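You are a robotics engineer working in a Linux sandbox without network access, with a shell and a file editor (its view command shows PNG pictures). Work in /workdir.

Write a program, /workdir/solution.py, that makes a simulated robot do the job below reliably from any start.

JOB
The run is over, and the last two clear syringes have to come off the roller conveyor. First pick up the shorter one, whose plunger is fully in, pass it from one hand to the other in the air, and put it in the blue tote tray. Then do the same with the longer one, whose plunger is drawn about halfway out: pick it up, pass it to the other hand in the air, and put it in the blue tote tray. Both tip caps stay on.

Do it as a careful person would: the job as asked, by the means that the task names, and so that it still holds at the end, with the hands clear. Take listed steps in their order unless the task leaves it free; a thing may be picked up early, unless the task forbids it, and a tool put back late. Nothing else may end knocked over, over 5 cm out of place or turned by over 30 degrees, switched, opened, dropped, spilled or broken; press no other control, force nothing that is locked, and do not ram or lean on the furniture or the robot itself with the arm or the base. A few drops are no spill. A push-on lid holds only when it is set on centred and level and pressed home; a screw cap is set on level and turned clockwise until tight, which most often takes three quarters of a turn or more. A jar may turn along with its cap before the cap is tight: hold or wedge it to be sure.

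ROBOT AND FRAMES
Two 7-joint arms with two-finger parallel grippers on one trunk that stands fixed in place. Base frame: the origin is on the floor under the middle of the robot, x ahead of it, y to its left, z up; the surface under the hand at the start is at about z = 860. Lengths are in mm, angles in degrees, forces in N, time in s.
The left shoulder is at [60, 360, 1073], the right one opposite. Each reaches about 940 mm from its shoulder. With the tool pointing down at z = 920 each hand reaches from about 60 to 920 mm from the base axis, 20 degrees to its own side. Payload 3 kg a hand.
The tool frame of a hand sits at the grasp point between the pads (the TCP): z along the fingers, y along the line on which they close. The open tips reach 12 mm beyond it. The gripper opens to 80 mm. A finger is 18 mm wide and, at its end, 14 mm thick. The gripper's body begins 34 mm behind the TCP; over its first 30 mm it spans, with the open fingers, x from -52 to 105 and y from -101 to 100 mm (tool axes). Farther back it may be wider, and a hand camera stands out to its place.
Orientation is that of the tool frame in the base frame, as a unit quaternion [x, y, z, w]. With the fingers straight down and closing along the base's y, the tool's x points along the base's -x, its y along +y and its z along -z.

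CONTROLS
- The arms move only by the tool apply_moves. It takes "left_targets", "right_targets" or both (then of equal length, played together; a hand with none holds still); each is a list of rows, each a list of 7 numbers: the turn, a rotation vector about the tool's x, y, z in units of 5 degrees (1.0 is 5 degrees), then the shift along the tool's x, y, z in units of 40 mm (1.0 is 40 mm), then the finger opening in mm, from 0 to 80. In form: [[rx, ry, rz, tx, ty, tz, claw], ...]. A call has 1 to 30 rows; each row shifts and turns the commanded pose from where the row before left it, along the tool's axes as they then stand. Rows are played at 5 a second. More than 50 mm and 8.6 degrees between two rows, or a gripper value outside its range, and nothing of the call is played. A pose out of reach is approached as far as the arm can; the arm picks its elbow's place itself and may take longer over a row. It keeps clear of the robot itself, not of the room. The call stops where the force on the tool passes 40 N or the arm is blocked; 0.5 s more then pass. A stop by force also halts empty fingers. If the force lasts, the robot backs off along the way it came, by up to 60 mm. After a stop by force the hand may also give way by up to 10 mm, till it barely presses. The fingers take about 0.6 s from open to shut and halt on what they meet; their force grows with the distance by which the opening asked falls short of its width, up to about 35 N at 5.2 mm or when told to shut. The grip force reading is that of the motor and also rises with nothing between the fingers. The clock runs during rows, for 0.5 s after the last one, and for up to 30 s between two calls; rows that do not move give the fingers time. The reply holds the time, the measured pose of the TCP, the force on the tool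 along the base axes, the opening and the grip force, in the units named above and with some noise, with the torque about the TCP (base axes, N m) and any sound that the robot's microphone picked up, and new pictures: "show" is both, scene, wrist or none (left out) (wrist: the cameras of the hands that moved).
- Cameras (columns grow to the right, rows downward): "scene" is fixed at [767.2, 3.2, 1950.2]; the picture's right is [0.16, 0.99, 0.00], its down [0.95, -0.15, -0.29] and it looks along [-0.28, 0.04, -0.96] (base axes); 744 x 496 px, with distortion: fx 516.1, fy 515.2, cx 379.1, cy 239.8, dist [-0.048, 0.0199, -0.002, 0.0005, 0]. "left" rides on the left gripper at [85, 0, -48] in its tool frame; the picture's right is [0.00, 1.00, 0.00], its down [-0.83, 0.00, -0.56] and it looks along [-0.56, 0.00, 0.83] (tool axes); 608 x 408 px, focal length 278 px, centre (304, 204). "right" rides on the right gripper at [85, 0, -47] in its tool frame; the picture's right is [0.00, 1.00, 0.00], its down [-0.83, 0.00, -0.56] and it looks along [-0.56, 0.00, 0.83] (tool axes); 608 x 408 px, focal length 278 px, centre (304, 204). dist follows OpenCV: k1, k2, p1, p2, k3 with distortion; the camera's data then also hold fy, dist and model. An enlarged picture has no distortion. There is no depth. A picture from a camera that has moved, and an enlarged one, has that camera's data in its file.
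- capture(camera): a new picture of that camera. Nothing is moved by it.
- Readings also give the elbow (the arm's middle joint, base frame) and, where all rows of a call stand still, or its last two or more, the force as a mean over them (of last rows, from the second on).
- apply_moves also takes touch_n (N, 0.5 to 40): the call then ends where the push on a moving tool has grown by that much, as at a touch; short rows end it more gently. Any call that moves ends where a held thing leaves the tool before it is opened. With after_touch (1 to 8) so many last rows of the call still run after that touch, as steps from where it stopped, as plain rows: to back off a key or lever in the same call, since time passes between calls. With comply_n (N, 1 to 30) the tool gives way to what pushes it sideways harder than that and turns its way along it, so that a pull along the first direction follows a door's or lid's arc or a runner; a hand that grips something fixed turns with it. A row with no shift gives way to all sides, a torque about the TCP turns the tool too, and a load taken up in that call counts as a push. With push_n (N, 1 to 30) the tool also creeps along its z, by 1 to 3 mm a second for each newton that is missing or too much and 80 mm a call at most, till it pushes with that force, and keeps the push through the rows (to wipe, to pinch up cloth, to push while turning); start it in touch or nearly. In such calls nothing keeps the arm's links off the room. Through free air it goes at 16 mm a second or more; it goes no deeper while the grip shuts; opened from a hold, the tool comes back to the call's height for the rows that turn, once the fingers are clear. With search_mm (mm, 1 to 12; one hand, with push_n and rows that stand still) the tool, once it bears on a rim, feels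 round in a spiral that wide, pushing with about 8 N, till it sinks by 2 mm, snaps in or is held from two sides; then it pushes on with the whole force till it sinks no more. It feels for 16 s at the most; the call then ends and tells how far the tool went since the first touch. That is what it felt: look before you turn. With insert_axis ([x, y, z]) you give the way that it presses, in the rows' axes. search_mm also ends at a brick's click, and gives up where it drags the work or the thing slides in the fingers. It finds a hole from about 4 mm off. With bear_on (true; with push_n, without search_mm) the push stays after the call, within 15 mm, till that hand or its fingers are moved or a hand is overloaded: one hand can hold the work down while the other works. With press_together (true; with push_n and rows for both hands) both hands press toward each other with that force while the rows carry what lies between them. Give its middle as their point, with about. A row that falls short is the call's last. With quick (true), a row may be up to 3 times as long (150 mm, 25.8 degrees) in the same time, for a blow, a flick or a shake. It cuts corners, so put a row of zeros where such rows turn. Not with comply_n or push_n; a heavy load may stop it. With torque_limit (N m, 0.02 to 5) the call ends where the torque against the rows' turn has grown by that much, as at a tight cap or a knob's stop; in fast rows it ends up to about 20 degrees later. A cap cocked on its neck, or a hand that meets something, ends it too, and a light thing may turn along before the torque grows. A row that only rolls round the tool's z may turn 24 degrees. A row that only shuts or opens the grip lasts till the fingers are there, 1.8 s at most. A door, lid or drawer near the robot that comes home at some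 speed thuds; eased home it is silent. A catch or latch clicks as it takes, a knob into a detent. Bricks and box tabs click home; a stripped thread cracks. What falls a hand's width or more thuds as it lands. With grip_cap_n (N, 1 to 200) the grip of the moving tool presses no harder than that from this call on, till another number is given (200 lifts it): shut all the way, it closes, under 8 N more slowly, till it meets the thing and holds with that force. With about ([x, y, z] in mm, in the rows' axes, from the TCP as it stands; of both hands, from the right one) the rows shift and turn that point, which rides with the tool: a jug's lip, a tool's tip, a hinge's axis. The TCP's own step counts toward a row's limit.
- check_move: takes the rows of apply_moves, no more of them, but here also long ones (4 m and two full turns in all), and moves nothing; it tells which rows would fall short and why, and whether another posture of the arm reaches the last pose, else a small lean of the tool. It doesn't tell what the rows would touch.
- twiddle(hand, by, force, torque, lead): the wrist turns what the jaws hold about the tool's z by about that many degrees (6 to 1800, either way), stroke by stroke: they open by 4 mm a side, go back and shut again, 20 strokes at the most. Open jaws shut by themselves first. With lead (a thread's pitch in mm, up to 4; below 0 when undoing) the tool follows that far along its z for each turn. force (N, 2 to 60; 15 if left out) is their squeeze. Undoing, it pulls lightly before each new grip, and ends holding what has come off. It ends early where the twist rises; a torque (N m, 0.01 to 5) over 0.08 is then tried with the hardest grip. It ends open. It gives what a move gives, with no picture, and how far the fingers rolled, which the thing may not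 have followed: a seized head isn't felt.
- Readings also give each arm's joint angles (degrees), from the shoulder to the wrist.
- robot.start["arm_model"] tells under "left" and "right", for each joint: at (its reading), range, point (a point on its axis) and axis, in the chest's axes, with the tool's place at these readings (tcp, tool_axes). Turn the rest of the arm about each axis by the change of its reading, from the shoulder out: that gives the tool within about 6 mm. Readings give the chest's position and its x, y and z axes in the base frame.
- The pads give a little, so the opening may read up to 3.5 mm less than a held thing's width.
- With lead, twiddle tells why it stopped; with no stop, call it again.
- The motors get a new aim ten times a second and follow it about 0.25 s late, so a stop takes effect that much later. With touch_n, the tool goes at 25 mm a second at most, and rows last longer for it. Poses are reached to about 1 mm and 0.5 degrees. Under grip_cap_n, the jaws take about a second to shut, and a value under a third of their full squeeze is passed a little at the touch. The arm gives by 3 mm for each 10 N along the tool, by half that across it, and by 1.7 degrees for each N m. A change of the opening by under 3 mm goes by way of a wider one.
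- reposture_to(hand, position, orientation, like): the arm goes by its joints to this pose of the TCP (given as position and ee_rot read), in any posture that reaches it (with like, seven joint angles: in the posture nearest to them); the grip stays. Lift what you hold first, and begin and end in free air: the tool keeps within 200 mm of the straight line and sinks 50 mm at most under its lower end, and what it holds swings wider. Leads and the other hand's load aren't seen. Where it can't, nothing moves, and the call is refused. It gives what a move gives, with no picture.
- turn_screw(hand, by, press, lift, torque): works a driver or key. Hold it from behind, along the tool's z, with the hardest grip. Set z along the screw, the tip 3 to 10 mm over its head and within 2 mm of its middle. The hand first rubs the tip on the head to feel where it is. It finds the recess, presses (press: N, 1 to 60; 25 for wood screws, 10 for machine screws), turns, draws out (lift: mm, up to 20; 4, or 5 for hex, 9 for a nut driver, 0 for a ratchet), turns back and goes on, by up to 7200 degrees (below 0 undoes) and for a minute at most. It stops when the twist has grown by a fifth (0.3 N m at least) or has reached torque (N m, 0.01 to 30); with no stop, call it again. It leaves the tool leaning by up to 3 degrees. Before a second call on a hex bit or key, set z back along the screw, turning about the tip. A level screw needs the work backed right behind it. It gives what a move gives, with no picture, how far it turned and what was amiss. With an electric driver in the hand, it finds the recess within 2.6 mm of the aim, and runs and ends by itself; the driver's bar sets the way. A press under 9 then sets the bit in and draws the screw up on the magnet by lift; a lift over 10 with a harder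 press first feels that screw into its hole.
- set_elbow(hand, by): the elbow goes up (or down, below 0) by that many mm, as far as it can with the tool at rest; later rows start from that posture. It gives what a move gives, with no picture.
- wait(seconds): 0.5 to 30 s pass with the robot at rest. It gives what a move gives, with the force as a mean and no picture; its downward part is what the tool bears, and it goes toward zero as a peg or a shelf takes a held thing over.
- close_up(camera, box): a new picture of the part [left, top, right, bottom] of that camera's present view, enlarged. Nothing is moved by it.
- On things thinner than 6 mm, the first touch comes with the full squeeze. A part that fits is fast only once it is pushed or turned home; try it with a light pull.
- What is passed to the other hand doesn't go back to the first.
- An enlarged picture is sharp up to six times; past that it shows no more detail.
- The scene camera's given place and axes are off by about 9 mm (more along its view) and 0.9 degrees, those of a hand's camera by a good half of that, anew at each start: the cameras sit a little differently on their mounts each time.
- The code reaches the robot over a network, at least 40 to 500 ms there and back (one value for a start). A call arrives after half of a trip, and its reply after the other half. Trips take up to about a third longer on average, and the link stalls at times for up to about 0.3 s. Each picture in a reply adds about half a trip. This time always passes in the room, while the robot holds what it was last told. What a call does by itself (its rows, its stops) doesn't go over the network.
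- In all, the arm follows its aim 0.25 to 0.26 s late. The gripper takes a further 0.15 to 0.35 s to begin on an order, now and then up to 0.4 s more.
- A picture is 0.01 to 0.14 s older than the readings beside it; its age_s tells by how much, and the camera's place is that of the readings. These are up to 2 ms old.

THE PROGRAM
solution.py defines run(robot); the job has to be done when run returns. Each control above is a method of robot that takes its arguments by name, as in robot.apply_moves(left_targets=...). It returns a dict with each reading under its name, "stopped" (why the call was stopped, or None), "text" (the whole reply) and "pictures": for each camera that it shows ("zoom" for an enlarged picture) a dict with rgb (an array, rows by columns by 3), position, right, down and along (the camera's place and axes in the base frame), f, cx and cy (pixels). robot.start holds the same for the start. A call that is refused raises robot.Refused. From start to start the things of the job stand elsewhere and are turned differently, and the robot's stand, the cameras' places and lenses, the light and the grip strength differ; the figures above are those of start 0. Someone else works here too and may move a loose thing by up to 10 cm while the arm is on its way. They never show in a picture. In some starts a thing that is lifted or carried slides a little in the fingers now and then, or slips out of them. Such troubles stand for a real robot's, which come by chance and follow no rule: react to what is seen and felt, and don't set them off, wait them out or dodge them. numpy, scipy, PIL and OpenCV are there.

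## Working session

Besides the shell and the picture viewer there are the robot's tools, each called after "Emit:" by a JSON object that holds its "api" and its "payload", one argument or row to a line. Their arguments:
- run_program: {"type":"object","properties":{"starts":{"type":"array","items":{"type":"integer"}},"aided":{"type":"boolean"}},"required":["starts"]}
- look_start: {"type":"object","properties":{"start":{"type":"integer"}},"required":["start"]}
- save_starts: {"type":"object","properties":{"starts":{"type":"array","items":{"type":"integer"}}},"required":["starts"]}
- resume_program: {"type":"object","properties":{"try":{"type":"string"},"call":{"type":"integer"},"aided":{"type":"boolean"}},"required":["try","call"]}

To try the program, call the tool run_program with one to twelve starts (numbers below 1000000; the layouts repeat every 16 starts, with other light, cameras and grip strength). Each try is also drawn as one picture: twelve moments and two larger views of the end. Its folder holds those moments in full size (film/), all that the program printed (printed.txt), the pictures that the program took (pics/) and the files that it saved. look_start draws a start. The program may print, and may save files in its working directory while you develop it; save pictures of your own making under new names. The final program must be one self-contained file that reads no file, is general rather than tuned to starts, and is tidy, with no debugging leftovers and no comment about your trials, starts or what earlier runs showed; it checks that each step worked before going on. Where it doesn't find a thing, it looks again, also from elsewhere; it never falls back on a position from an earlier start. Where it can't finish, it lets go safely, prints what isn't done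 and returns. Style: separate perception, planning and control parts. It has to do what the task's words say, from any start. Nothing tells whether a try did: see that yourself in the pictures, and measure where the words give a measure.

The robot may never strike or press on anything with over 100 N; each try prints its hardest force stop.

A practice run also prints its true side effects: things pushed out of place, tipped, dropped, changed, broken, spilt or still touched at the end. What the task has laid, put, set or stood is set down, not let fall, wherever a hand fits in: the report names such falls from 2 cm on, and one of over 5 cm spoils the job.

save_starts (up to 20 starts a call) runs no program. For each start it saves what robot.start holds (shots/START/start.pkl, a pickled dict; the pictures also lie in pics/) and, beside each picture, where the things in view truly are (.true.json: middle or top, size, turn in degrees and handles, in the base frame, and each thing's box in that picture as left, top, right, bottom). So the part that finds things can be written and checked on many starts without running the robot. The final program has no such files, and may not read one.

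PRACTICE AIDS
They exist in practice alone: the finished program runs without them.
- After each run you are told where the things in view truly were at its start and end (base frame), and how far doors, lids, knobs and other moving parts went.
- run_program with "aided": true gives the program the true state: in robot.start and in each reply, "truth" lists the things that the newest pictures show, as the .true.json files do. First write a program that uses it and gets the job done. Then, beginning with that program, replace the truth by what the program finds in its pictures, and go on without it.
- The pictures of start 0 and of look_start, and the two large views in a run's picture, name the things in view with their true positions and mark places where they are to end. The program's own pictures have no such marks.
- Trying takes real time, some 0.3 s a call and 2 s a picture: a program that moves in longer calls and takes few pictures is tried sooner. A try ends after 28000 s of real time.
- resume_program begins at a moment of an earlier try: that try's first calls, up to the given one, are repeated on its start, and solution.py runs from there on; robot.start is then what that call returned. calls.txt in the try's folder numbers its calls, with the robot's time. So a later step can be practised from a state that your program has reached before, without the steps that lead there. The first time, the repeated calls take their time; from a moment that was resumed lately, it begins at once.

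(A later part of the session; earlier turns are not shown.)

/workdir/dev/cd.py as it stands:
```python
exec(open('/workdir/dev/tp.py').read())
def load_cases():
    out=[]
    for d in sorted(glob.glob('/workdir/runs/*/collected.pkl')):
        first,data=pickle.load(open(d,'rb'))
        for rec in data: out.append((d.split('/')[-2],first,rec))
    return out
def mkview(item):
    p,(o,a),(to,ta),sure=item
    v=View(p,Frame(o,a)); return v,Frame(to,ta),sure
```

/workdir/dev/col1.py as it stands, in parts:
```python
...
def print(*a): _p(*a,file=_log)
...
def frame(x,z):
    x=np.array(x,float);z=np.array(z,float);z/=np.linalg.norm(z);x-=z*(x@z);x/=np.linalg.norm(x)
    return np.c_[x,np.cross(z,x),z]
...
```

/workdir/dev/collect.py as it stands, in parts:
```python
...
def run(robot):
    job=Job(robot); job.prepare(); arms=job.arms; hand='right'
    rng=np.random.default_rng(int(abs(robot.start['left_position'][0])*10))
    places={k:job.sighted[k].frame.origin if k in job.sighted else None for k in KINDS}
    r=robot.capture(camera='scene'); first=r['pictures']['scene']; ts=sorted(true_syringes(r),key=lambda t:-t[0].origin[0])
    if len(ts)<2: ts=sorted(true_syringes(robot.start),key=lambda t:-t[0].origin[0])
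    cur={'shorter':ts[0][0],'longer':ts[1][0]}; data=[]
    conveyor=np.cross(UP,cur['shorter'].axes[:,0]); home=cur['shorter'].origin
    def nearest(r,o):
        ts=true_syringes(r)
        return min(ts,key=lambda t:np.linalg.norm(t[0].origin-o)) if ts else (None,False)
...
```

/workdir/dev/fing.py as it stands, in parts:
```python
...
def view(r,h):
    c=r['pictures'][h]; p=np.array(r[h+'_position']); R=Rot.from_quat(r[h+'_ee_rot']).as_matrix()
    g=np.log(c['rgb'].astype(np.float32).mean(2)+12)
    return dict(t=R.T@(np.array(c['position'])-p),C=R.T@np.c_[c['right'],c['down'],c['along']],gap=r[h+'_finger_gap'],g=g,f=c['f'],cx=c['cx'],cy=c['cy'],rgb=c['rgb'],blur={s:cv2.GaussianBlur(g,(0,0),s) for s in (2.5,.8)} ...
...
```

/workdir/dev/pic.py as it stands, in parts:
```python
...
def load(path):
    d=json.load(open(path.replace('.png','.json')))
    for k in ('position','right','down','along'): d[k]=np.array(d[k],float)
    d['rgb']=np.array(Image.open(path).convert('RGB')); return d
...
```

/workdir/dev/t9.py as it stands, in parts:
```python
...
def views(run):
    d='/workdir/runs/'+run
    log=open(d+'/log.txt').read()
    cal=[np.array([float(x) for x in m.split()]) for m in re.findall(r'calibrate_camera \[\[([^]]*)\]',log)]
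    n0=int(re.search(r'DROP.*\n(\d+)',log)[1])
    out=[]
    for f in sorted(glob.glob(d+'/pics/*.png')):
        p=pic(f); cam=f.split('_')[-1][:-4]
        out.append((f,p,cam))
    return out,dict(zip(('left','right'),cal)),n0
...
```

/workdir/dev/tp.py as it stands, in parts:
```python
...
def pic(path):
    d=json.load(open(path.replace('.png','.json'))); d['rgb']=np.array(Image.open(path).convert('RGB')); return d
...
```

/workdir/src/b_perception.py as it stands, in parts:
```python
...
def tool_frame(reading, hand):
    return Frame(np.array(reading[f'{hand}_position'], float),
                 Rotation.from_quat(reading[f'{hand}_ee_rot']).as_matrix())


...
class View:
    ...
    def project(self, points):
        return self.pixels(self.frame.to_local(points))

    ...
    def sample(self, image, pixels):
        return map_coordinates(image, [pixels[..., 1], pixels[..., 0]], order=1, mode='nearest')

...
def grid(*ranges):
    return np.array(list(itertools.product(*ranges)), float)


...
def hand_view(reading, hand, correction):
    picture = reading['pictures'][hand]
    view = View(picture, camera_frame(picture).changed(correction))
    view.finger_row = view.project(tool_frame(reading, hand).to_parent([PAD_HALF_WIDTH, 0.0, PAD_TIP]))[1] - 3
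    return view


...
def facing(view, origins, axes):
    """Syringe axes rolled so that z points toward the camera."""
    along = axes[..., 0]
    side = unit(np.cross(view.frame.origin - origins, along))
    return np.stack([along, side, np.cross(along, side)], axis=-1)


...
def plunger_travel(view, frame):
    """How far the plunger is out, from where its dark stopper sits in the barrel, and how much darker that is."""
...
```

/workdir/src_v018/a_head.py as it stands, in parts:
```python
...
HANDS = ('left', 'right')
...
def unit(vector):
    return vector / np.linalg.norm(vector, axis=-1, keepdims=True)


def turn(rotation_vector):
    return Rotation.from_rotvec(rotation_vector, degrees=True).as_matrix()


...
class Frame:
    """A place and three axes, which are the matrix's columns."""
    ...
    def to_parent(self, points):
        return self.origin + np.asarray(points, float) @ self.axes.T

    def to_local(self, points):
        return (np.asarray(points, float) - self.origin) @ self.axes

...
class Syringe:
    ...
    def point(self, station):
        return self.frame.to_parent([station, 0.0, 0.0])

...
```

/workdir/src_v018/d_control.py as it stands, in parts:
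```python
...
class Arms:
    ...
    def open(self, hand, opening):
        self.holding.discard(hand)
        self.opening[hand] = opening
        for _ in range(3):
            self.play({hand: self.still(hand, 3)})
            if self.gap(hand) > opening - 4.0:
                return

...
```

Emit:
{"api": "run_program", "payload": {
  "starts": [0,1,3,5,8,9],
  "aided": true
}}

```text
start 0: the program ran to its end; ended at 268 s after 76 calls; force stops 0; side effects: none; picture: runs/019_start0/film.png
truly, at the start (base frame, mm): syringe middle [735.0, -281.0, 890.0], turned 45.0 degrees; blue tote tray middle [479.0, 257.0, 883.0], turned 58.0 degrees; syringe middle [623.0, -394.0, 890.0], turned -135.0 degrees; batch card middle [658.0, 162.0, 860.0], turned 139.0 degrees; tip cap middle [688.0, -234.0, 891.0], turned 45.0 degrees; conveyor emergency stop middle [786.0, 232.0, 951.0], slid to 0.0 (shut 0.0, open 8.0); speed dial middle [844.0, 193.0, 933.0], turned to 50.0 degrees (shut 0.0, open 100.0); syringe plunger middle [750.0, -296.0, 890.0], slid to -0.0 (shut 0.0, open 66.0); tip cap middle [577.0, -347.0, 890.0], turned -135.0 degrees
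truly, at the end (base frame, mm): syringe middle [717.0, -63.0, 880.0], turned 60.0 degrees; blue tote tray middle [479.0, 257.0, 883.0], turned 58.0 degrees; syringe middle [623.0, -394.0, 890.0], turned -135.0 degrees; tip cap middle [577.0, -347.0, 890.0], turned -135.0 degrees; roller chain middle [606.0, -399.0, 879.0], slid to -0.0 (shut -4.0, open 36.0); syringe plunger middle [663.0, -433.0, 890.0], slid to 35.0 (shut 0.0, open 66.0)
truly, parts that move: conveyor emergency stop slides from 0 (shut) to 8 (open) mm: 0 at the start, 0 to 0 on the way, 0 at the end; speed dial turns from 0 (shut) to 100 (open) degrees: 50 at the start, 50 to 50 on the way, 50 at the end; syringe plunger slides from 0 (shut) to 66 (open) mm: -0 at the start, -0 to 35 on the way, 35 at the end; roller chain slides from -4 (shut) to 36 (open) mm: -0 at the start, -0 to -0 on the way, -0 at the end; conveyor start button slides from 0 (shut) to 4 (open) mm: -0 at the start, -0 to -0 on the way, -0 at the end; conveyor stop button slides from 0 (shut) to 4 (open) mm: -0 at the start, -0 to -0 on the way, -0 at the end; jog button slides from 0 (shut) to 4 (open) mm: -0 at the start, -0 to -0 on the way, -0 at the end; counter zero button slides from 0 (shut) to 4 (open) mm: -0 at the start, -0 to -0 on the way, -0 at the end
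The shorter syringe: it slipped out of the right hand; trying again.
Stopped: it was not found within reach.
Not done: the shorter syringe has not been passed over and put in the tray.
Not done: the longer syringe has not been passed over and put in the tray.

start 1: the program ran to its end; ended at 262 s after 72 calls; force stops 0; side effects: none; picture: runs/019_start1/film.png
truly, at the start (base frame, mm): syringe middle [664.0, -351.0, 890.0], turned 45.0 degrees; blue tote tray middle [363.0, 136.0, 883.0], turned -60.0 degrees; syringe middle [553.0, -465.0, 890.0], turned -135.0 degrees; conveyor emergency stop middle [716.0, 161.0, 951.0], slid to 0.0 (shut 0.0, open 8.0); kitchen scale tare button middle [662.0, 414.0, 879.0], slid to -0.0 (shut 0.0, open 2.0); kitchen scale middle [640.0, 315.0, 869.0], turned 135.0 degrees; speed dial middle [773.0, 122.0, 933.0], turned to 50.0 degrees (shut 0.0, open 100.0); batch card middle [575.0, 104.0, 860.0], turned 139.0 degrees; tip cap middle [617.0, -305.0, 891.0], turned 45.0 degrees; line main switch middle [781.0, 226.0, 932.0], turned to 90.0 degrees (shut 0.0, open 90.0); counter zero button middle [822.0, 194.0, 929.0], slid to -0.0 (shut 0.0, open 4.0); jog button middle [851.0, 164.0, 929.0], slid to -0.0 (shut 0.0, open 4.0); conveyor stop button middle [881.0, 134.0, 929.0], slid to -0.0 (shut 0.0, open 4.0); conveyor start button middle [911.0, 105.0, 929.0], slid to -0.0 (shut 0.0, open 4.0)
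truly, at the end (base frame, mm): syringe middle [539.0, -59.0, 871.0], turned 66.0 degrees; blue tote tray middle [363.0, 136.0, 883.0], turned -60.0 degrees; syringe middle [553.0, -465.0, 890.0], turned -135.0 degrees; tip cap middle [506.0, -418.0, 890.0], turned -135.0 degrees; roller chain middle [535.0, -470.0, 879.0], slid to -0.0 (shut -4.0, open 36.0); syringe plunger middle [592.0, -504.0, 890.0], slid to 35.0 (shut 0.0, open 66.0); kitchen scale tare button middle [662.0, 414.0, 879.0], slid to -0.0 (shut 0.0, open 2.0); kitchen scale middle [640.0, 315.0, 869.0], turned 135.0 degrees
truly, parts that move: conveyor emergency stop slides from 0 (shut) to 8 (open) mm: 0 at the start, 0 to 0 on the way, 0 at the end; kitchen scale tare button slides from 0 (shut) to 2 (open) mm: -0 at the start, -0 to -0 on the way, -0 at the end; speed dial turns from 0 (shut) to 100 (open) degrees: 50 at the start, 50 to 50 on the way, 50 at the end; line main switch turns from 0 (shut) to 90 (open) degrees: 90 at the start, 90 to 90 on the way, 90 at the end; counter zero button slides from 0 (shut) to 4 (open) mm: -0 at the start, -0 to -0 on the way, -0 at the end; jog button slides from 0 (shut) to 4 (open) mm: -0 at the start, -0 to -0 on the way, -0 at the end; conveyor stop button slides from 0 (shut) to 4 (open) mm: -0 at the start, -0 to -0 on the way, -0 at the end; conveyor start button slides from 0 (shut) to 4 (open) mm: -0 at the start, -0 to -0 on the way, -0 at the end
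The shorter syringe: it slipped out of the right hand; trying again.
Stopped: it was not found within reach.
Not done: the shorter syringe has not been passed over and put in the tray.
Not done: the longer syringe has not been passed over and put in the tray.

start 3: the program ran to its end; ended at 389 s after 129 calls; force stops 0; side effects: none; picture: runs/019_start3/film.png
truly, at the start (base frame, mm): syringe middle [699.0, -387.0, 890.0], turned 45.0 degrees; blue tote tray middle [520.0, -18.0, 883.0], turned -38.0 degrees; syringe middle [588.0, -500.0, 890.0], turned -135.0 degrees; tip cap middle [653.0, -340.0, 891.0], turned 45.0 degrees; conveyor emergency stop middle [751.0, 126.0, 951.0], slid to 0.0 (shut 0.0, open 8.0); kitchen scale middle [675.0, 279.0, 869.0], turned 135.0 degrees; tip cap middle [541.0, -453.0, 890.0], turned -135.0 degrees; syringe plunger middle [714.0, -402.0, 890.0], slid to -0.0 (shut 0.0, open 66.0); line main switch middle [816.0, 191.0, 932.0], turned to 90.0 degrees (shut 0.0, open 90.0); speed dial middle [808.0, 87.0, 933.0], turned to 50.0 degrees (shut 0.0, open 100.0); kitchen scale tare button middle [697.0, 379.0, 879.0], slid to -0.0 (shut 0.0, open 2.0); roller chain middle [571.0, -505.0, 879.0], slid to -0.0 (shut -4.0, open 36.0); counter zero button middle [857.0, 158.0, 929.0], slid to -0.0 (shut 0.0, open 4.0); batch card middle [711.0, 11.0, 860.0], turned 139.0 degrees; syringe plunger middle [628.0, -540.0, 890.0], slid to 35.0 (shut 0.0, open 66.0); jog button middle [887.0, 129.0, 929.0], slid to -0.0 (shut 0.0, open 4.0)
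truly, at the end (base frame, mm): syringe middle [486.0, -6.0, 875.0], turned 145.0 degrees; blue tote tray middle [520.0, -18.0, 883.0], turned -38.0 degrees; syringe middle [551.0, -31.0, 875.0], turned 142.0 degrees; roller chain middle [571.0, -505.0, 879.0], slid to -0.0 (shut -4.0, open 36.0); kitchen scale tare button middle [697.0, 379.0, 879.0], slid to -0.0 (shut 0.0, open 2.0)
truly, parts that move: conveyor emergency stop slides from 0 (shut) to 8 (open) mm: 0 at the start, 0 to 0 on the way, 0 at the end; syringe plunger slides from 0 (shut) to 66 (open) mm: -0 at the start, -0 to 35 on the way, 0 at the end; line main switch turns from 0 (shut) to 90 (open) degrees: 90 at the start, 90 to 90 on the way, 90 at the end; speed dial turns from 0 (shut) to 100 (open) degrees: 50 at the start, 50 to 50 on the way, 50 at the end; kitchen scale tare button slides from 0 (shut) to 2 (open) mm: -0 at the start, -0 to -0 on the way, -0 at the end; roller chain slides from -4 (shut) to 36 (open) mm: -0 at the start, -0 to -0 on the way, -0 at the end; counter zero button slides from 0 (shut) to 4 (open) mm: -0 at the start, -0 to -0 on the way, -0 at the end; jog button slides from 0 (shut) to 4 (open) mm: -0 at the start, -0 to -0 on the way, -0 at the end
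The longer syringe: it slipped out of the right hand; trying again.
The shorter syringe is in the tray, with its cap on.
The longer syringe is in the tray, with its cap on.

start 5: the program ran to its end; ended at 297 s after 108 calls; force stops 0; side effects: syringe was dropped, not set down; syringe was let fall 19 cm into its place; picture: runs/019_start5/film.png
truly, at the start (base frame, mm): syringe middle [664.0, -281.0, 890.0], turned 45.0 degrees; blue tote tray middle [404.0, 181.0, 882.0], turned -99.0 degrees; syringe middle [553.0, -394.0, 890.0], turned -135.0 degrees; conveyor emergency stop middle [716.0, 232.0, 951.0], slid to 0.0 (shut 0.0, open 8.0); batch card middle [675.0, 117.0, 860.0], turned 139.0 degrees; tip cap middle [617.0, -234.0, 891.0], turned 45.0 degrees; kitchen scale middle [640.0, 385.0, 869.0], turned 135.0 degrees; speed dial middle [773.0, 193.0, 933.0], turned to 50.0 degrees (shut 0.0, open 100.0); kitchen scale tare button middle [662.0, 485.0, 879.0], slid to -0.0 (shut 0.0, open 2.0)
truly, at the end (base frame, mm): syringe middle [399.0, 120.0, 875.0], turned 72.0 degrees; blue tote tray middle [404.0, 181.0, 882.0], turned -99.0 degrees; syringe middle [305.0, 190.0, 875.0], turned -32.0 degrees; roller chain middle [535.0, -399.0, 879.0], slid to -0.0 (shut -4.0, open 36.0); kitchen scale tare button middle [662.0, 485.0, 879.0], slid to -0.0 (shut 0.0, open 2.0); syringe plunger middle [331.0, 237.0, 878.0], slid to 33.1 (shut 0.0, open 66.0); kitchen scale middle [640.0, 385.0, 869.0], turned 135.0 degrees
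truly, parts that move: conveyor emergency stop slides from 0 (shut) to 8 (open) mm: 0 at the start, 0 to 0 on the way, 0 at the end; speed dial turns from 0 (shut) to 100 (open) degrees: 50 at the start, 50 to 50 on the way, 50 at the end; kitchen scale tare button slides from 0 (shut) to 2 (open) mm: -0 at the start, -0 to -0 on the way, -0 at the end; roller chain slides from -4 (shut) to 36 (open) mm: -0 at the start, -0 to -0 on the way, -0 at the end; syringe plunger slides from 0 (shut) to 66 (open) mm: 35 at the start, -0 to 35 on the way, 33.1 at the end; conveyor start button slides from 0 (shut) to 4 (open) mm: -0 at the start, -0 to -0 on the way, -0 at the end; line main switch turns from 0 (shut) to 90 (open) degrees: 90 at the start, 90 to 90 on the way, 90 at the end; counter zero button slides from 0 (shut) to 4 (open) mm: -0 at the start, -0 to -0 on the way, -0 at the end
The longer syringe: it slipped out of the left hand; trying again.
The longer syringe: it was no longer where it had been seen; trying again.
The longer syringe: it was no longer where it had been seen; trying again.
The longer syringe: it was no longer where it had been seen; trying again.
The shorter syringe is in the tray, with its cap on.
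The longer syringe is in the tray, with its cap on.

start 8: the program ran to its end; ended at 246 s after 102 calls; force stops 0; side effects: none; picture: runs/019_start8/film.png
truly, at the start (base frame, mm): syringe middle [664.0, -351.0, 890.0], turned 45.0 degrees; blue tote tray middle [501.0, -19.0, 883.0], turned -49.0 degrees; syringe middle [553.0, -465.0, 890.0], turned -135.0 degrees; conveyor emergency stop middle [716.0, 161.0, 951.0], slid to 0.0 (shut 0.0, open 8.0); tip cap middle [617.0, -305.0, 891.0], turned 45.0 degrees; speed dial middle [773.0, 122.0, 933.0], turned to 50.0 degrees (shut 0.0, open 100.0); line main switch middle [781.0, 226.0, 932.0], turned to 90.0 degrees (shut 0.0, open 90.0); batch card middle [596.0, 83.0, 860.0], turned 139.0 degrees; kitchen scale middle [640.0, 315.0, 869.0], turned 135.0 degrees; tip cap middle [506.0, -418.0, 890.0], turned -135.0 degrees; counter zero button middle [822.0, 194.0, 929.0], slid to -0.0 (shut 0.0, open 4.0); syringe plunger middle [679.0, -366.0, 890.0], slid to -0.0 (shut 0.0, open 66.0); jog button middle [851.0, 164.0, 929.0], slid to -0.0 (shut 0.0, open 4.0); roller chain middle [535.0, -470.0, 879.0], slid to -0.0 (shut -4.0, open 36.0); kitchen scale tare button middle [662.0, 414.0, 879.0], slid to -0.0 (shut 0.0, open 2.0); conveyor stop button middle [881.0, 134.0, 929.0], slid to -0.0 (shut 0.0, open 4.0)
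truly, at the end (base frame, mm): syringe middle [523.0, -35.0, 875.0], turned -52.0 degrees; blue tote tray middle [502.0, -19.0, 883.0], turned -49.0 degrees; syringe middle [468.0, -4.0, 875.0], turned 130.0 degrees; roller chain middle [535.0, -470.0, 879.0], slid to -0.0 (shut -4.0, open 36.0); kitchen scale middle [640.0, 315.0, 869.0], turned 135.0 degrees
truly, parts that move: conveyor emergency stop slides from 0 (shut) to 8 (open) mm: 0 at the start, 0 to 0 on the way, 0 at the end; speed dial turns from 0 (shut) to 100 (open) degrees: 50 at the start, 50 to 50 on the way, 50 at the end; line main switch turns from 0 (shut) to 90 (open) degrees: 90 at the start, 90 to 90 on the way, 90 at the end; counter zero button slides from 0 (shut) to 4 (open) mm: -0 at the start, -0 to -0 on the way, -0 at the end; syringe plunger slides from 0 (shut) to 66 (open) mm: -0 at the start, -0 to 35 on the way, -0 at the end; jog button slides from 0 (shut) to 4 (open) mm: -0 at the start, -0 to -0 on the way, -0 at the end; roller chain slides from -4 (shut) to 36 (open) mm: -0 at the start, -0 to -0 on the way, -0 at the end; kitchen scale tare button slides from 0 (shut) to 2 (open) mm: -0 at the start, -0 to -0 on the way, -0 at the end
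The shorter syringe: it slipped out of the left hand; trying again.
The shorter syringe is in the tray, with its cap on.
The longer syringe is in the tray, with its cap on.

start 9: the program ran to its end; ended at 290 s after 102 calls; force stops 0; side effects: none; picture: runs/019_start9/film.png
truly, at the start (base frame, mm): syringe middle [770.0, -316.0, 890.0], turned 45.0 degrees; blue tote tray middle [554.0, 79.0, 883.0], turned 149.0 degrees; syringe middle [659.0, -429.0, 890.0], turned -135.0 degrees; tip cap middle [723.0, -269.0, 891.0], turned 45.0 degrees; tip cap middle [612.0, -383.0, 890.0], turned -135.0 degrees; syringe plunger middle [785.0, -331.0, 890.0], slid to -0.0 (shut 0.0, open 66.0); batch card middle [644.0, 176.0, 860.0], turned 139.0 degrees; roller chain middle [641.0, -434.0, 879.0], slid to -0.0 (shut -4.0, open 36.0); kitchen scale middle [746.0, 350.0, 869.0], turned 135.0 degrees; syringe plunger middle [698.0, -469.0, 890.0], slid to 35.0 (shut 0.0, open 66.0); kitchen scale tare button middle [768.0, 450.0, 879.0], slid to -0.0 (shut 0.0, open 2.0); conveyor emergency stop middle [822.0, 197.0, 951.0], slid to 0.0 (shut 0.0, open 8.0)
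truly, at the end (base frame, mm): syringe middle [582.0, 72.0, 875.0], turned -30.0 degrees; blue tote tray middle [554.0, 79.0, 883.0], turned 149.0 degrees; syringe middle [525.0, 89.0, 875.0], turned 140.0 degrees; roller chain middle [641.0, -434.0, 879.0], slid to 0.0 (shut -4.0, open 36.0)
truly, parts that move: syringe plunger slides from 0 (shut) to 66 (open) mm: -0 at the start, -0 to 35 on the way, -0 at the end; roller chain slides from -4 (shut) to 36 (open) mm: -0 at the start, -0 to -0 on the way, 0 at the end; kitchen scale tare button slides from 0 (shut) to 2 (open) mm: -0 at the start, -0 to -0 on the way, -0 at the end; conveyor emergency stop slides from 0 (shut) to 8 (open) mm: 0 at the start, 0 to 0 on the way, 0 at the end; speed dial turns from 0 (shut) to 100 (open) degrees: 50 at the start, 50 to 50 on the way, 50 at the end; conveyor start button slides from 0 (shut) to 4 (open) mm: -0 at the start, -0 to -0 on the way, -0 at the end; line main switch turns from 0 (shut) to 90 (open) degrees: 90 at the start, 90 to 90 on the way, 90 at the end; counter zero button slides from 0 (shut) to 4 (open) mm: -0 at the start, -0 to -0 on the way, -0 at the end
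The longer syringe: it slipped out of the right hand; trying again.
The shorter syringe is in the tray, with its cap on.
The longer syringe is in the tray, with its cap on.
```

```bash
cd /workdir; for s in 0 1; do echo == $s; sed -n '/DROP/,$p' runs/019_start$s/log.txt | grep -a "= \|##\|!!\|truth at\|capture" | cut -c1-260 | head -14; done; echo; sed -n '/DROP/,$p' runs/019_start5/log.txt | grep -a "= \|##\|!!\|truth at\|capture\|STOP" | cut -c1-220 | head -40
```

```text
== 0
## locate shorter [right left] [688.5 -26.3 986.4]
25 capture {'camera': 'scene'}
   = find_syringes [<[ 627.3 -383.6  873.2] yaw-45 p0 d32 q0.65>]
   = find_changes [<[716.3 -47.6 882. ] yaw148 p0 d0 q0.00> <[ 737.8 -260.1  882. ] yaw134 p0 d0 q0.00>]
   truth at [717.0, -63.0, 880.0] 60.0 102
   truth at [623.0, -394.0, 890.0] -135.0 90
   = find_strays [<[714.5 -63.6 872.2] yaw-33 p8 d0 q0.51> <[732.1 -47.6 875.5] yaw155 p2 d55 q0.05> <[698.8 -76.4 858.8] yaw146 p-5 d49 q0.05>]
   truth at [717.0, -63.0, 880.0] 60.0 102
   truth at [623.0, -394.0, 890.0] -135.0 90
   = find_strays [<[ 758.2 -259.8  882. ] yaw134 p-9 d35 q0.59> <[ 773.5 -243.3  881. ] yaw134 p-7 d35 q0.41> <[ 728.  -274.2  880. ] yaw-45 p-12 d38 q0.34> <[ 747.1 -270.4  884.8] yaw143 p-3 d55 q0.28>]
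   truth at [717.0, -63.0, 880.0] 60.0 102
   truth at [623.0, -394.0, 890.0] -135.0 90
   = find_syringes []
   truth at [717.0, -63.0, 880.0] 60.0 102
== 1
## locate shorter [right left] [521.8 -18.3 987.1]
25 capture {'camera': 'scene'}
   = find_syringes [<[ 538.8 -484.3  887. ] yaw-45 p0 d31 q0.73>]
   = find_changes [<[508.1 -66.6 882. ] yaw155 p0 d0 q0.00> <[ 649.5 -362.6  882. ] yaw130 p0 d0 q0.00>]
   truth at [539.0, -59.0, 871.0] 66.0 93
   truth at [553.0, -465.0, 890.0] -135.0 90
   = find_strays [<[527.5 -50.9 870.2] yaw148 p-12 d44 q0.48> <[462.7 -89.5 883.2] yaw-22 p11 d46 q0.02>]
   truth at [539.0, -59.0, 871.0] 66.0 93
   truth at [553.0, -465.0, 890.0] -135.0 90
   = find_strays [<[ 672.1 -376.8  881. ] yaw-45 p-4 d38 q0.59> <[ 650.6 -398.9  884.2] yaw-45 p-4 d39 q0.57> <[ 659.3 -337.3  879.2] yaw-39 p-13 d34 q0.50> <[ 672.4 -326.   878.5] yaw137 p8 d25 q0.05>]
   truth at [539.0, -59.0, 871.0] 66.0 93
   truth at [553.0, -465.0, 890.0] -135.0 90
   = find_syringes []
   truth at [539.0, -59.0, 871.0] 66.0 93

71 apply l n14 t167.1 p[ 388.   203.1 1083.3] g0.0 F[-0.4  0.3  0. ] J[  0 -34   3 156  57  73 -28] E[ -46  355 1380]  STOP stopped in row 1: the held thing left the tool 
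!! lay_down it slipped out of the left hand
## locate longer [left] [ 388.   203.1 1083.3]
75 capture {'camera': 'scene'}
   = find_syringes [<[311.1 191.2 892. ] yaw62 p0 d26 q0.82> <[395.2 119.5 872.8] yaw-19 p0 d0 q0.80>]
   truth at [399.0, 120.0, 875.0] 72.0 93
   truth at [305.0, 191.0, 875.0] -32.0 92
   = find_syringes [<[400.2 123.1 876.8] yaw-20 p0 d0 q0.91> <[306.1 191.9 873. ] yaw61 p0 d25 q0.85>]
   = refit_lying <[306.6 192.5 875.6] yaw61 p1 d26 q0.86>
   = free_stations [22.00 40.00]
## pick_up left <[306.6 192.5 875.6] yaw61 p1 d26 q0.86> 22.00
   truth at [399.0, 120.0, 875.0] 72.0 93
   = refit_lying <[306.7 193.5 876.5] yaw61 p2 d21 q0.50>
!! pick_up it was no longer where it had been seen
## locate longer [left] [317.3 212.9 911.3]
84 capture {'camera': 'scene'}
   = find_syringes [<[311.5 190.5 892.5] yaw62 p0 d27 q0.83> <[396.  119.3 875. ] yaw-19 p0 d0 q0.80>]
   truth at [399.0, 120.0, 875.0] 72.0 93
   truth at [305.0, 190.0, 875.0] -32.0 92
   = find_syringes [<[400.  123.3 876.8] yaw-20 p0 d0 q0.92> <[305.9 191.2 873. ] yaw61 p0 d27 q0.86>]
   = refit_lying <[306.3 192.1 876.3] yaw61 p2 d28 q0.87>
   = free_stations [22.00 40.00]
## pick_up left <[306.3 192.1 876.3] yaw61 p2 d28 q0.87> 40.00
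   truth at [399.0, 120.0, 875.0] 72.0 93
   = refit_lying <[306.6 193.3 876.4] yaw61 p2 d21 q0.38>
!! pick_up it was no longer where it had been seen
## locate longer [left] [325.2 227.4 913.1]
93 capture {'camera': 'scene'}
   = find_syringes [<[310.9 189.5 891.8] yaw62 p0 d28 q0.83> <[395.7 119.4 874.2] yaw-19 p0 d0 q0.80>]
   truth at [399.0, 120.0, 875.0] 72.0 93
   truth at [305.0, 190.0, 875.0] -32.0 92
   = find_syringes [<[400.  123.5 877.2] yaw-20 p0 d0 q0.91> <[309.2 196.2 879.8] yaw61 p0 d24 q0.75>]
   = refit_lying <[306.5 191.4 877.4] yaw61 p2 d29 q0.87>
   = free_stations [22.00 40.00]
## pick_up left <[306.5 191.4 877.4] yaw61 p2 d29 q0.87> 40.00
   truth at [399.0, 120.0, 875.0] 72.0 93
   = refit_lying <[306.8 192.9 876.7] yaw61 p2 d22 q0.45>
!! pick_up it was no longer where it had been seen
## locate longer [left] [326.1 226.8 914.3]
102 capture {'camera': 'scene'}
```

```bash
cd /workdir; cat > dev/ds.py <<'EOF'
# hand pictures of hooked runs, with their readings
exec(open('/workdir/dev/tp.py').read())
import re,os
def cals(d):
    log=open(d+'/log.txt').read()
    return dict(zip(HANDS,[np.array([float(x) for x in m.split()]) for m in re.findall(r'calibrate_camera \[\[([^]]*)\]',log)]))
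def shots(d,after_drop=False):
    log=open(d+'/log.txt').read(); cal=cals(d)
    m=re.search(r'DROP.*\n(\d+)',log); n0=int(m[1]) if m and after_drop else 0
    files=[f for f in sorted(glob.glob(d+'/pics/*.png')) if not os.path.basename(f).startswith('000')]
    js={g:json.load(open(g.replace('.png','.json'))) for g in files}; used=set()
    for f in sorted(glob.glob(d+'/r*.pkl')):
        n=int(f[-7:-4]); r=pickle.load(open(f,'rb'))
        if 'left_position' not in r: continue
        for h in HANDS:
            T=tool_frame(r,h)
            for g in files:
                j=js[g]
                if g.endswith(h+'.png') and g not in used and abs(j.get('time_s',r['clock'])-r['clock'])<0.3 and np.linalg.norm(T.to_local(j['position'])-[85,0,-47])<6:
                    used.add(g); r2=dict(r,pictures={h:pic(g)})
                    if n>n0: yield n,g,hand_view(r2,h,cal[h]),r2,h
                    break
EOF
cat runs/019_start0/pics/$(ls runs/019_start0/pics | grep right.json | sed -n 3p); echo; python - <<'EOF'
exec(open('/workdir/dev/ds.py').read())
tiles=[]
for d,k in (('019_start0',[0]),('019_start1',[0]),('019_start5',[0,1])):
    S=list(shots('/workdir/runs/'+d,True))
    for i in k:
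        n,g,v,r,h=S[i]; print(n,g); tiles.append(cv2.resize(r['pictures'][h]['rgb'],None,fx=1.5,fy=1.5,interpolation=cv2.INTER_CUBIC))
Image.fromarray(np.vstack([np.hstack(tiles[:2]),np.hstack(tiles[2:])])).save('/tmp/m.png')
EOF
```

```text
{"position": [669.7, -203.5, 1056.3], "right": [0.7089, 0.7053, -0.0017], "down": [0.5849, -0.5865, 0.5603], "along": [0.3942, -0.3981, -0.8283], "f": 278.3, "cx": 304.0, "cy": 204.0, "age_s": 0.04}
28 /workdir/runs/019_start0/pics/038_right.png
28 /workdir/runs/019_start1/pics/038_right.png
77 /workdir/runs/019_start5/pics/101_left.png
80 /workdir/runs/019_start5/pics/105_left.png
```

View /tmp/m.png

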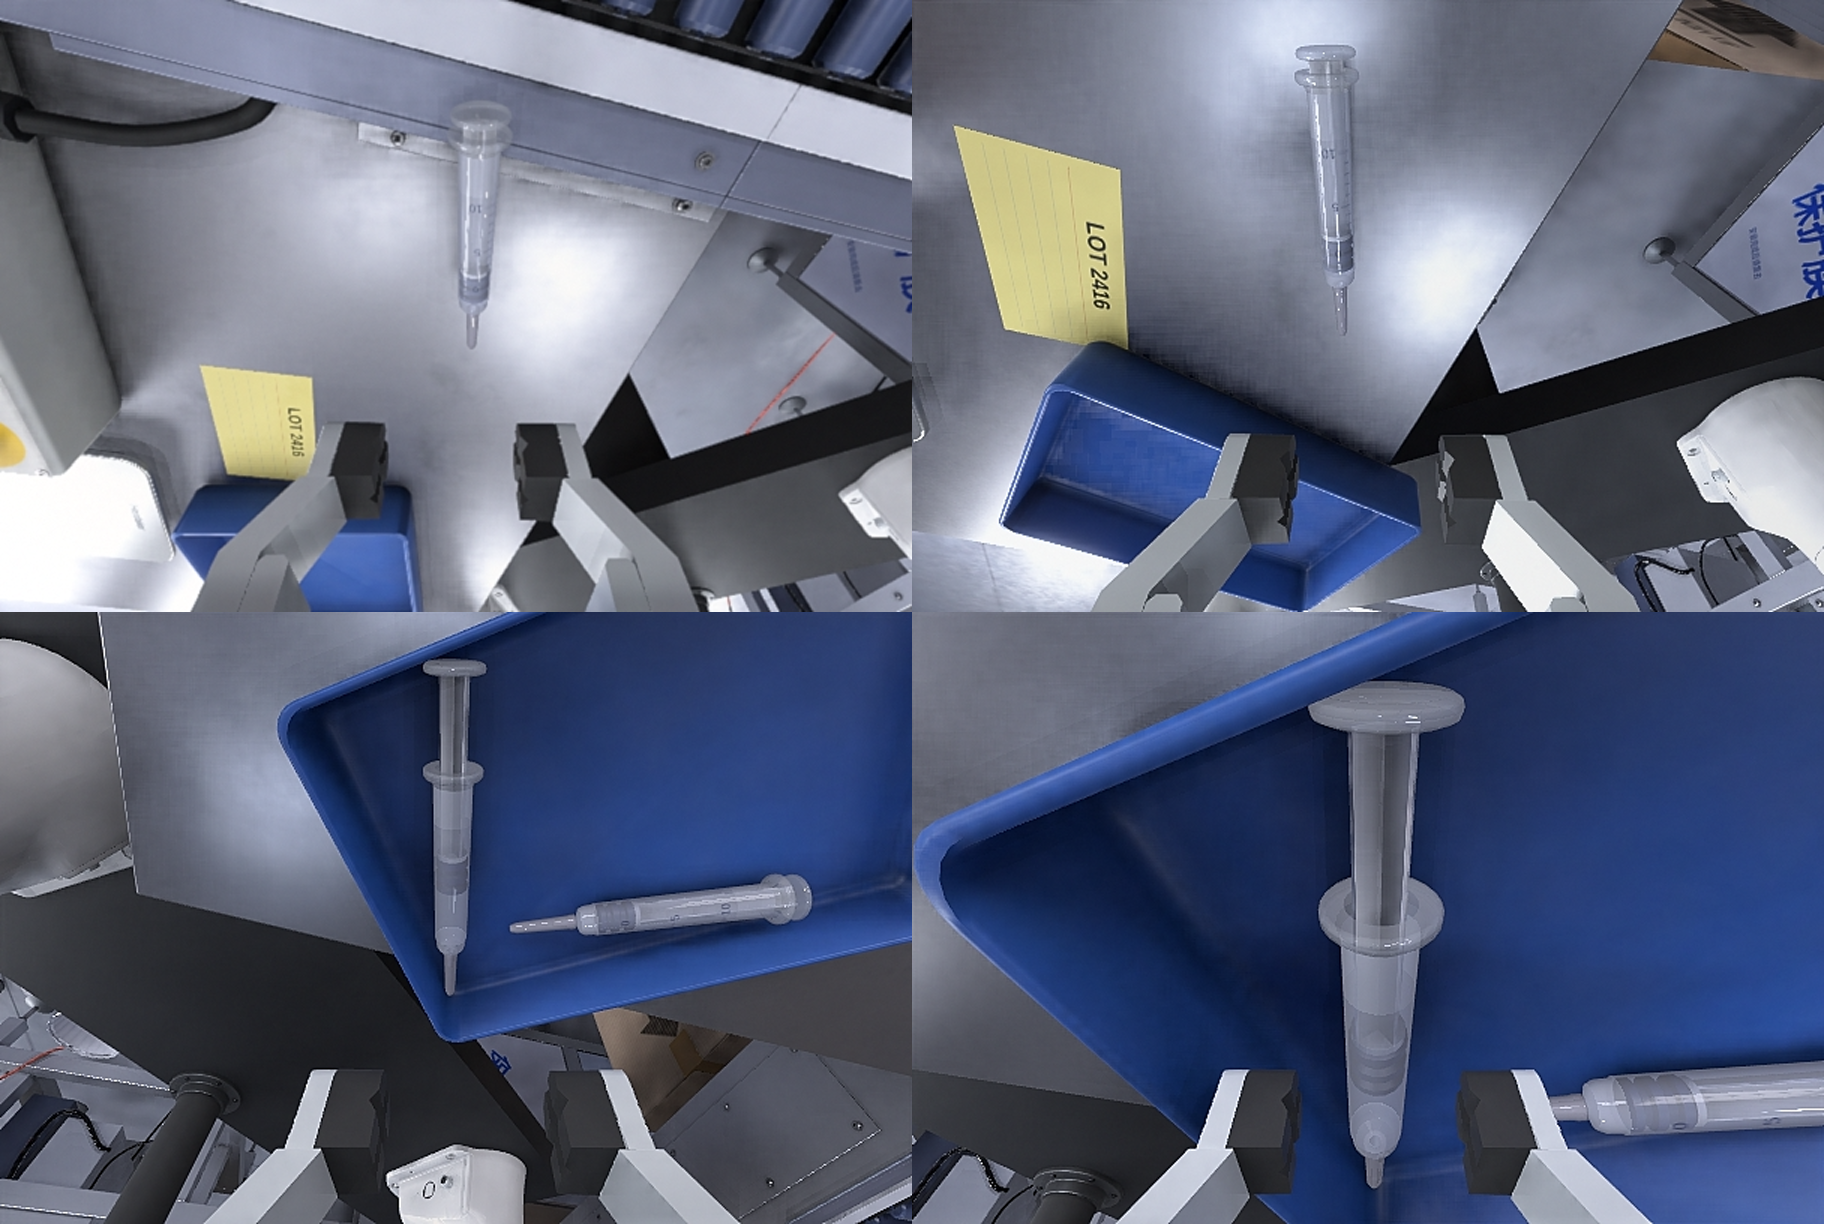

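```bash
cd /workdir; cat > dev/t14.py <<'EOF'
exec(open('/workdir/dev/ds.py').read()); exec(open('/workdir/dev/cd.py').read())
def travel2(view, frame, R, mid):
    stations = np.arange(-46.0, 56.0)
    barrel = Frame(frame.origin, facing(view, frame.origin, frame.axes))
    G=grid(stations, np.linspace(-6, 6, 9), [0]); G[:,2]=np.sqrt(np.maximum(R*R-G[:,1]**2,0))
    pixels = view.project(barrel.to_parent(G))
    profile = np.median(view.sample(view.whiteness, pixels).reshape(len(stations), -1), axis=1)
    def level(start, end): return profile[(stations >= start) & (stations <= end)].mean()
    travels = np.arange(-4.0, 56.0)
    contrasts = [min(level(at - 18, at - 11), level(at + 10, at + 18)) - level(at - 8, at + 8) for at in mid + travels]
    best = int(np.argmax(contrasts))
    return float(travels[best]), float(contrasts[best])
items=[]
for d,first,rec in load_cases():
    for k in ('hover','near'):
        if k in rec:
            v,f,sure=mkview(rec[k]); items.append((v,f,35 if rec['i']==3 else 0,d[4:]+k))
for d in ['019_start5','019_start3','019_start9','015_start100','015_start101','015_start102','015_start103']:
    log=open('/workdir/runs/'+d+'/log.txt').read().split('\n')
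    for n,g,v,r,h in shots('/workdir/runs/'+d):
        i=[j for j,l in enumerate(log) if l.startswith(f'{n} apply')][-1]+1
        while i<len(log) and not log[i][:1].isdigit():
            m=re.search(r'refit_lying <\[([^]]*)\] yaw(\S+) p(\S+) d(\d+) q(\S+)>',log[i]); i+=1
            if m and float(m[5])>.35:
                f=Frame(np.array([float(x) for x in m[1].split()]),turn([0,0,float(m[2])])@turn([0,-float(m[3]),0]))
                items.append((v,f,35 if int(m[4])>15 else 0,d[4:]))
rows=[]
for v,f,t,name in items:
    ray=unit(f.point(-24+t)-v.frame.origin); c=ray@f.axes[:,0]
    rows.append((c,t,*plunger_travel(v,f),*travel2(v,f,8.0,-25.5)))
R=np.array(rows)
for lo,hi in ((-1,-.7),(-.7,-.4),(-.4,0),(0,.3),(.3,.6),(.6,1)):
    for t in (0,35):
        r=R[(R[:,0]>lo)&(R[:,0]<=hi)&(R[:,1]==t)]
        if len(r): print(lo,hi,t,len(r),'old',[np.percentile(r[:,k],[0,50,100]).round(2).tolist() for k in (2,3)],'new',[np.percentile(r[:,k],[0,50,100]).round(2).tolist() for k in (4,5)])
EOF
python dev/t14.py
```

```text
Traceback (most recent call last):
  File "/workdir/dev/t14.py", line 29, in <module>
    ray=unit(f.point(-24+t)-v.frame.origin); c=ray@f.axes[:,0]
             ^^^^^^^
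AttributeError: 'Frame' object has no attribute 'point'
```

```bash
cd /workdir; sed -i 's/f.point(-24+t)/f.to_parent([-24+t,0,0])/' dev/t14.py; python dev/t14.py
```

```text
-1 -0.7 0 5 old [[0.0, 35.0, 43.0], [-0.01, 0.03, 0.06]] new [[-2.0, 0.0, 8.0], [0.05, 0.11, 0.16]]
-1 -0.7 35 3 old [[21.0, 21.0, 21.0], [0.11, 0.11, 0.12]] new [[33.0, 35.0, 35.0], [0.11, 0.12, 0.13]]
-0.7 -0.4 0 3 old [[0.0, 0.0, 0.0], [0.01, 0.02, 0.12]] new [[-2.0, -1.0, -1.0], [0.2, 0.26, 0.27]]
-0.7 -0.4 35 4 old [[26.0, 27.5, 29.0], [0.15, 0.16, 0.18]] new [[31.0, 33.5, 35.0], [0.16, 0.17, 0.18]]
-0.4 0 35 1 old [[29.0, 29.0, 29.0], [0.13, 0.13, 0.13]] new [[31.0, 31.0, 31.0], [0.13, 0.13, 0.13]]
0 0.3 0 15 old [[0.0, 0.0, 2.0], [0.13, 0.22, 0.32]] new [[-3.0, -1.0, 1.0], [0.14, 0.23, 0.33]]
0.3 0.6 0 34 old [[0.0, 0.0, 4.0], [0.14, 0.21, 0.34]] new [[-4.0, -2.0, 0.0], [0.14, 0.21, 0.34]]
0.3 0.6 35 9 old [[32.0, 33.0, 36.0], [0.12, 0.17, 0.2]] new [[28.0, 30.0, 32.0], [0.11, 0.17, 0.2]]
0.6 1 0 2 old [[3.0, 5.0, 7.0], [0.12, 0.13, 0.14]] new [[-2.0, -2.0, -2.0], [0.13, 0.14, 0.14]]
0.6 1 35 6 old [[33.0, 34.0, 36.0], [0.05, 0.11, 0.14]] new [[28.0, 28.0, 29.0], [0.09, 0.12, 0.14]]
```

```bash
cd /workdir; sed -i 's/travel2(v,f,8.0,-25.5)/travel2(v,f,7.0,-27.0)/' dev/t14.py; python dev/t14.py | sed 's/old.*new/new/'; head -30 dev/t4.py dev/t7.py dev/t8.py; ls shots | wc -l
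```

```text
-1 -0.7 0 5 new [[-2.0, 1.0, 1.0], [0.05, 0.1, 0.16]]
-1 -0.7 35 3 new [[33.0, 35.0, 35.0], [0.11, 0.12, 0.12]]
-0.7 -0.4 0 3 new [[0.0, 0.0, 0.0], [0.2, 0.26, 0.27]]
-0.7 -0.4 35 4 new [[32.0, 34.5, 35.0], [0.16, 0.17, 0.18]]
-0.4 0 35 1 new [[32.0, 32.0, 32.0], [0.13, 0.13, 0.13]]
0 0.3 0 15 new [[0.0, 1.0, 3.0], [0.13, 0.22, 0.32]]
0.3 0.6 0 34 new [[-3.0, 0.0, 3.0], [0.13, 0.21, 0.33]]
0.3 0.6 35 9 new [[31.0, 32.0, 35.0], [0.1, 0.16, 0.19]]
0.6 1 0 2 new [[0.0, 1.0, 2.0], [0.12, 0.13, 0.14]]
0.6 1 35 6 new [[31.0, 31.0, 32.0], [0.08, 0.11, 0.14]]
==> dev/t4.py <==
exec(open('/workdir/dev/tp.py').read())
cal=pickle.load(open('dev/cal.pkl','rb'))
ims=[]
for s in range(16):
    d=pickle.load(open(f'shots/{s}/start.pkl','rb')); tr,sy,yaw=truth(s)
    for h in ('scene','right'):
        v=View(d['pictures'][h]) if h=='scene' else hand_view(d,h,cal[s,h])
        t=time.time(); F=find_syringes(v,885.) if h!='left' else []; t1=time.time()-t; T=find_tray(v); t2=time.time()-t-t1
        out=f'{s} {h[0]} '
        for f in F:
            k=int(np.argmin([flat_distance(f.frame.origin,c) for c in sy])); e=f.frame.origin-sy[k]
            da=(heading(f.frame.axes[:,0])-yaw+180)%360-180
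            out+= (f'[{"SL"[k]} {e[0]:.0f},{e[1]:.0f},{e[2]:.0f} a{da:.0f} d{f.drawn:.0f} q{f.quality:.2f}]' if np.linalg.norm(e[:2])<70 else f'[FALSE q{f.quality:.2f}]')
        if 0: e=T.frame.origin[:2]-tr['centre'][:2]; out+=f' T {e[0]:.0f},{e[1]:.0f} a{(heading(T.frame.axes[:,0])-tr["yaw"])%180-90:.0f} q{T.quality:.2f}'
        print(out, '%.1f %.1f'%(t1,t2) if s==0 else '')
        cv2.imwrite(f'/tmp/f_{s}_{h}.png',draw(v,d['pictures'][h]['rgb'],F+([T] if T else []),1)[...,::-1])

==> dev/t7.py <==
exec(open('/workdir/dev/tp.py').read())
cal=pickle.load(open('dev/cal.pkl','rb'))
for s in (0,3,6,7,9,13):
    tr,sy,yaw=truth(s); 
    for k in (0,1):
        G=Frame(sy[k],turn([0,0,yaw]))
        v=hand_view(pickle.load(open(f'runs/009_start{s}/hover{k}.pkl','rb')),'right',cal[s,'right'])
        t=time.time(); F=find_syringes(v,885.,5); t=time.time()-t; f=min(F,key=lambda f:flat_distance(f.frame.origin,sy[k]))
        f=refit_lying(v,f)
        r=pickle.load(open(f'runs/009_start{s}/near{k}.pkl','rb')); v=hand_view(r,'right',cal[s,'right']); g=refit_lying(v,f)
        def e(f): R=G.relative(f.frame); return f'{R.origin} yaw {heading(R.axes[:,0]):.1f} pitch {np.degrees(R.axes[2,0]):.1f} d{f.drawn:.0f} q{f.quality:.2f}'
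        print(s,k,e(f),'|',e(g),[round(x.quality,2) for x in F],'%.1f'%t)

==> dev/t8.py <==
exec(open('/workdir/dev/tp.py').read())
import re
cal=pickle.load(open('dev/cal.pkl','rb'))
ims=[]
for run in ['007_start0','007_start8']+[f'008_start{s}' for s in range(9,16)]:
    s=int(run.split('start')[1]); d=pickle.load(open(f'shots/{s}/start.pkl','rb'))
    mount=tool_frame(d,'right').relative(camera_frame(d['pictures']['right'])).changed(cal[s,'right'])
    L=open(f'runs/{run}/log.txt').read().split('\n'); seats=[i for i,l in enumerate(L) if l.startswith('seat')]
    P=sorted(glob.glob(f'runs/{run}/pics/*_right.png'))[1:]
    for k,i0 in enumerate(seats):
        T=[l for l in L[i0:] if 'in right' in l][:5]
        out=f'{s} {k} '; frame=Frame(np.array([22.,0,4]),turn([0,180,0]))
        for j in (1,3,4):
            p=pic(P[10*k+3+j]); v=View(p,mount)
            t=[float(x) for x in re.findall(r'-?\d+\.?\d*',T[j])]
            f=refit_held(v,frame,j<4); frame=f.frame
            o=f.frame.origin; out+=f'| z{t[2]:.0f} t{t[4]-90:.0f}: e{o-t[:3]} t{np.degrees(f.frame.axes[2,0]):.0f} d{f.drawn:.0f} q{f.quality:.2f} '
            if j==4 and k==s%2: ims.append(draw(v,p['rgb'],[f],1)[:,200:440])
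        print(out)
cv2.imwrite('/tmp/m.png',np.hstack(ims[:8])[...,::-1])
16
```

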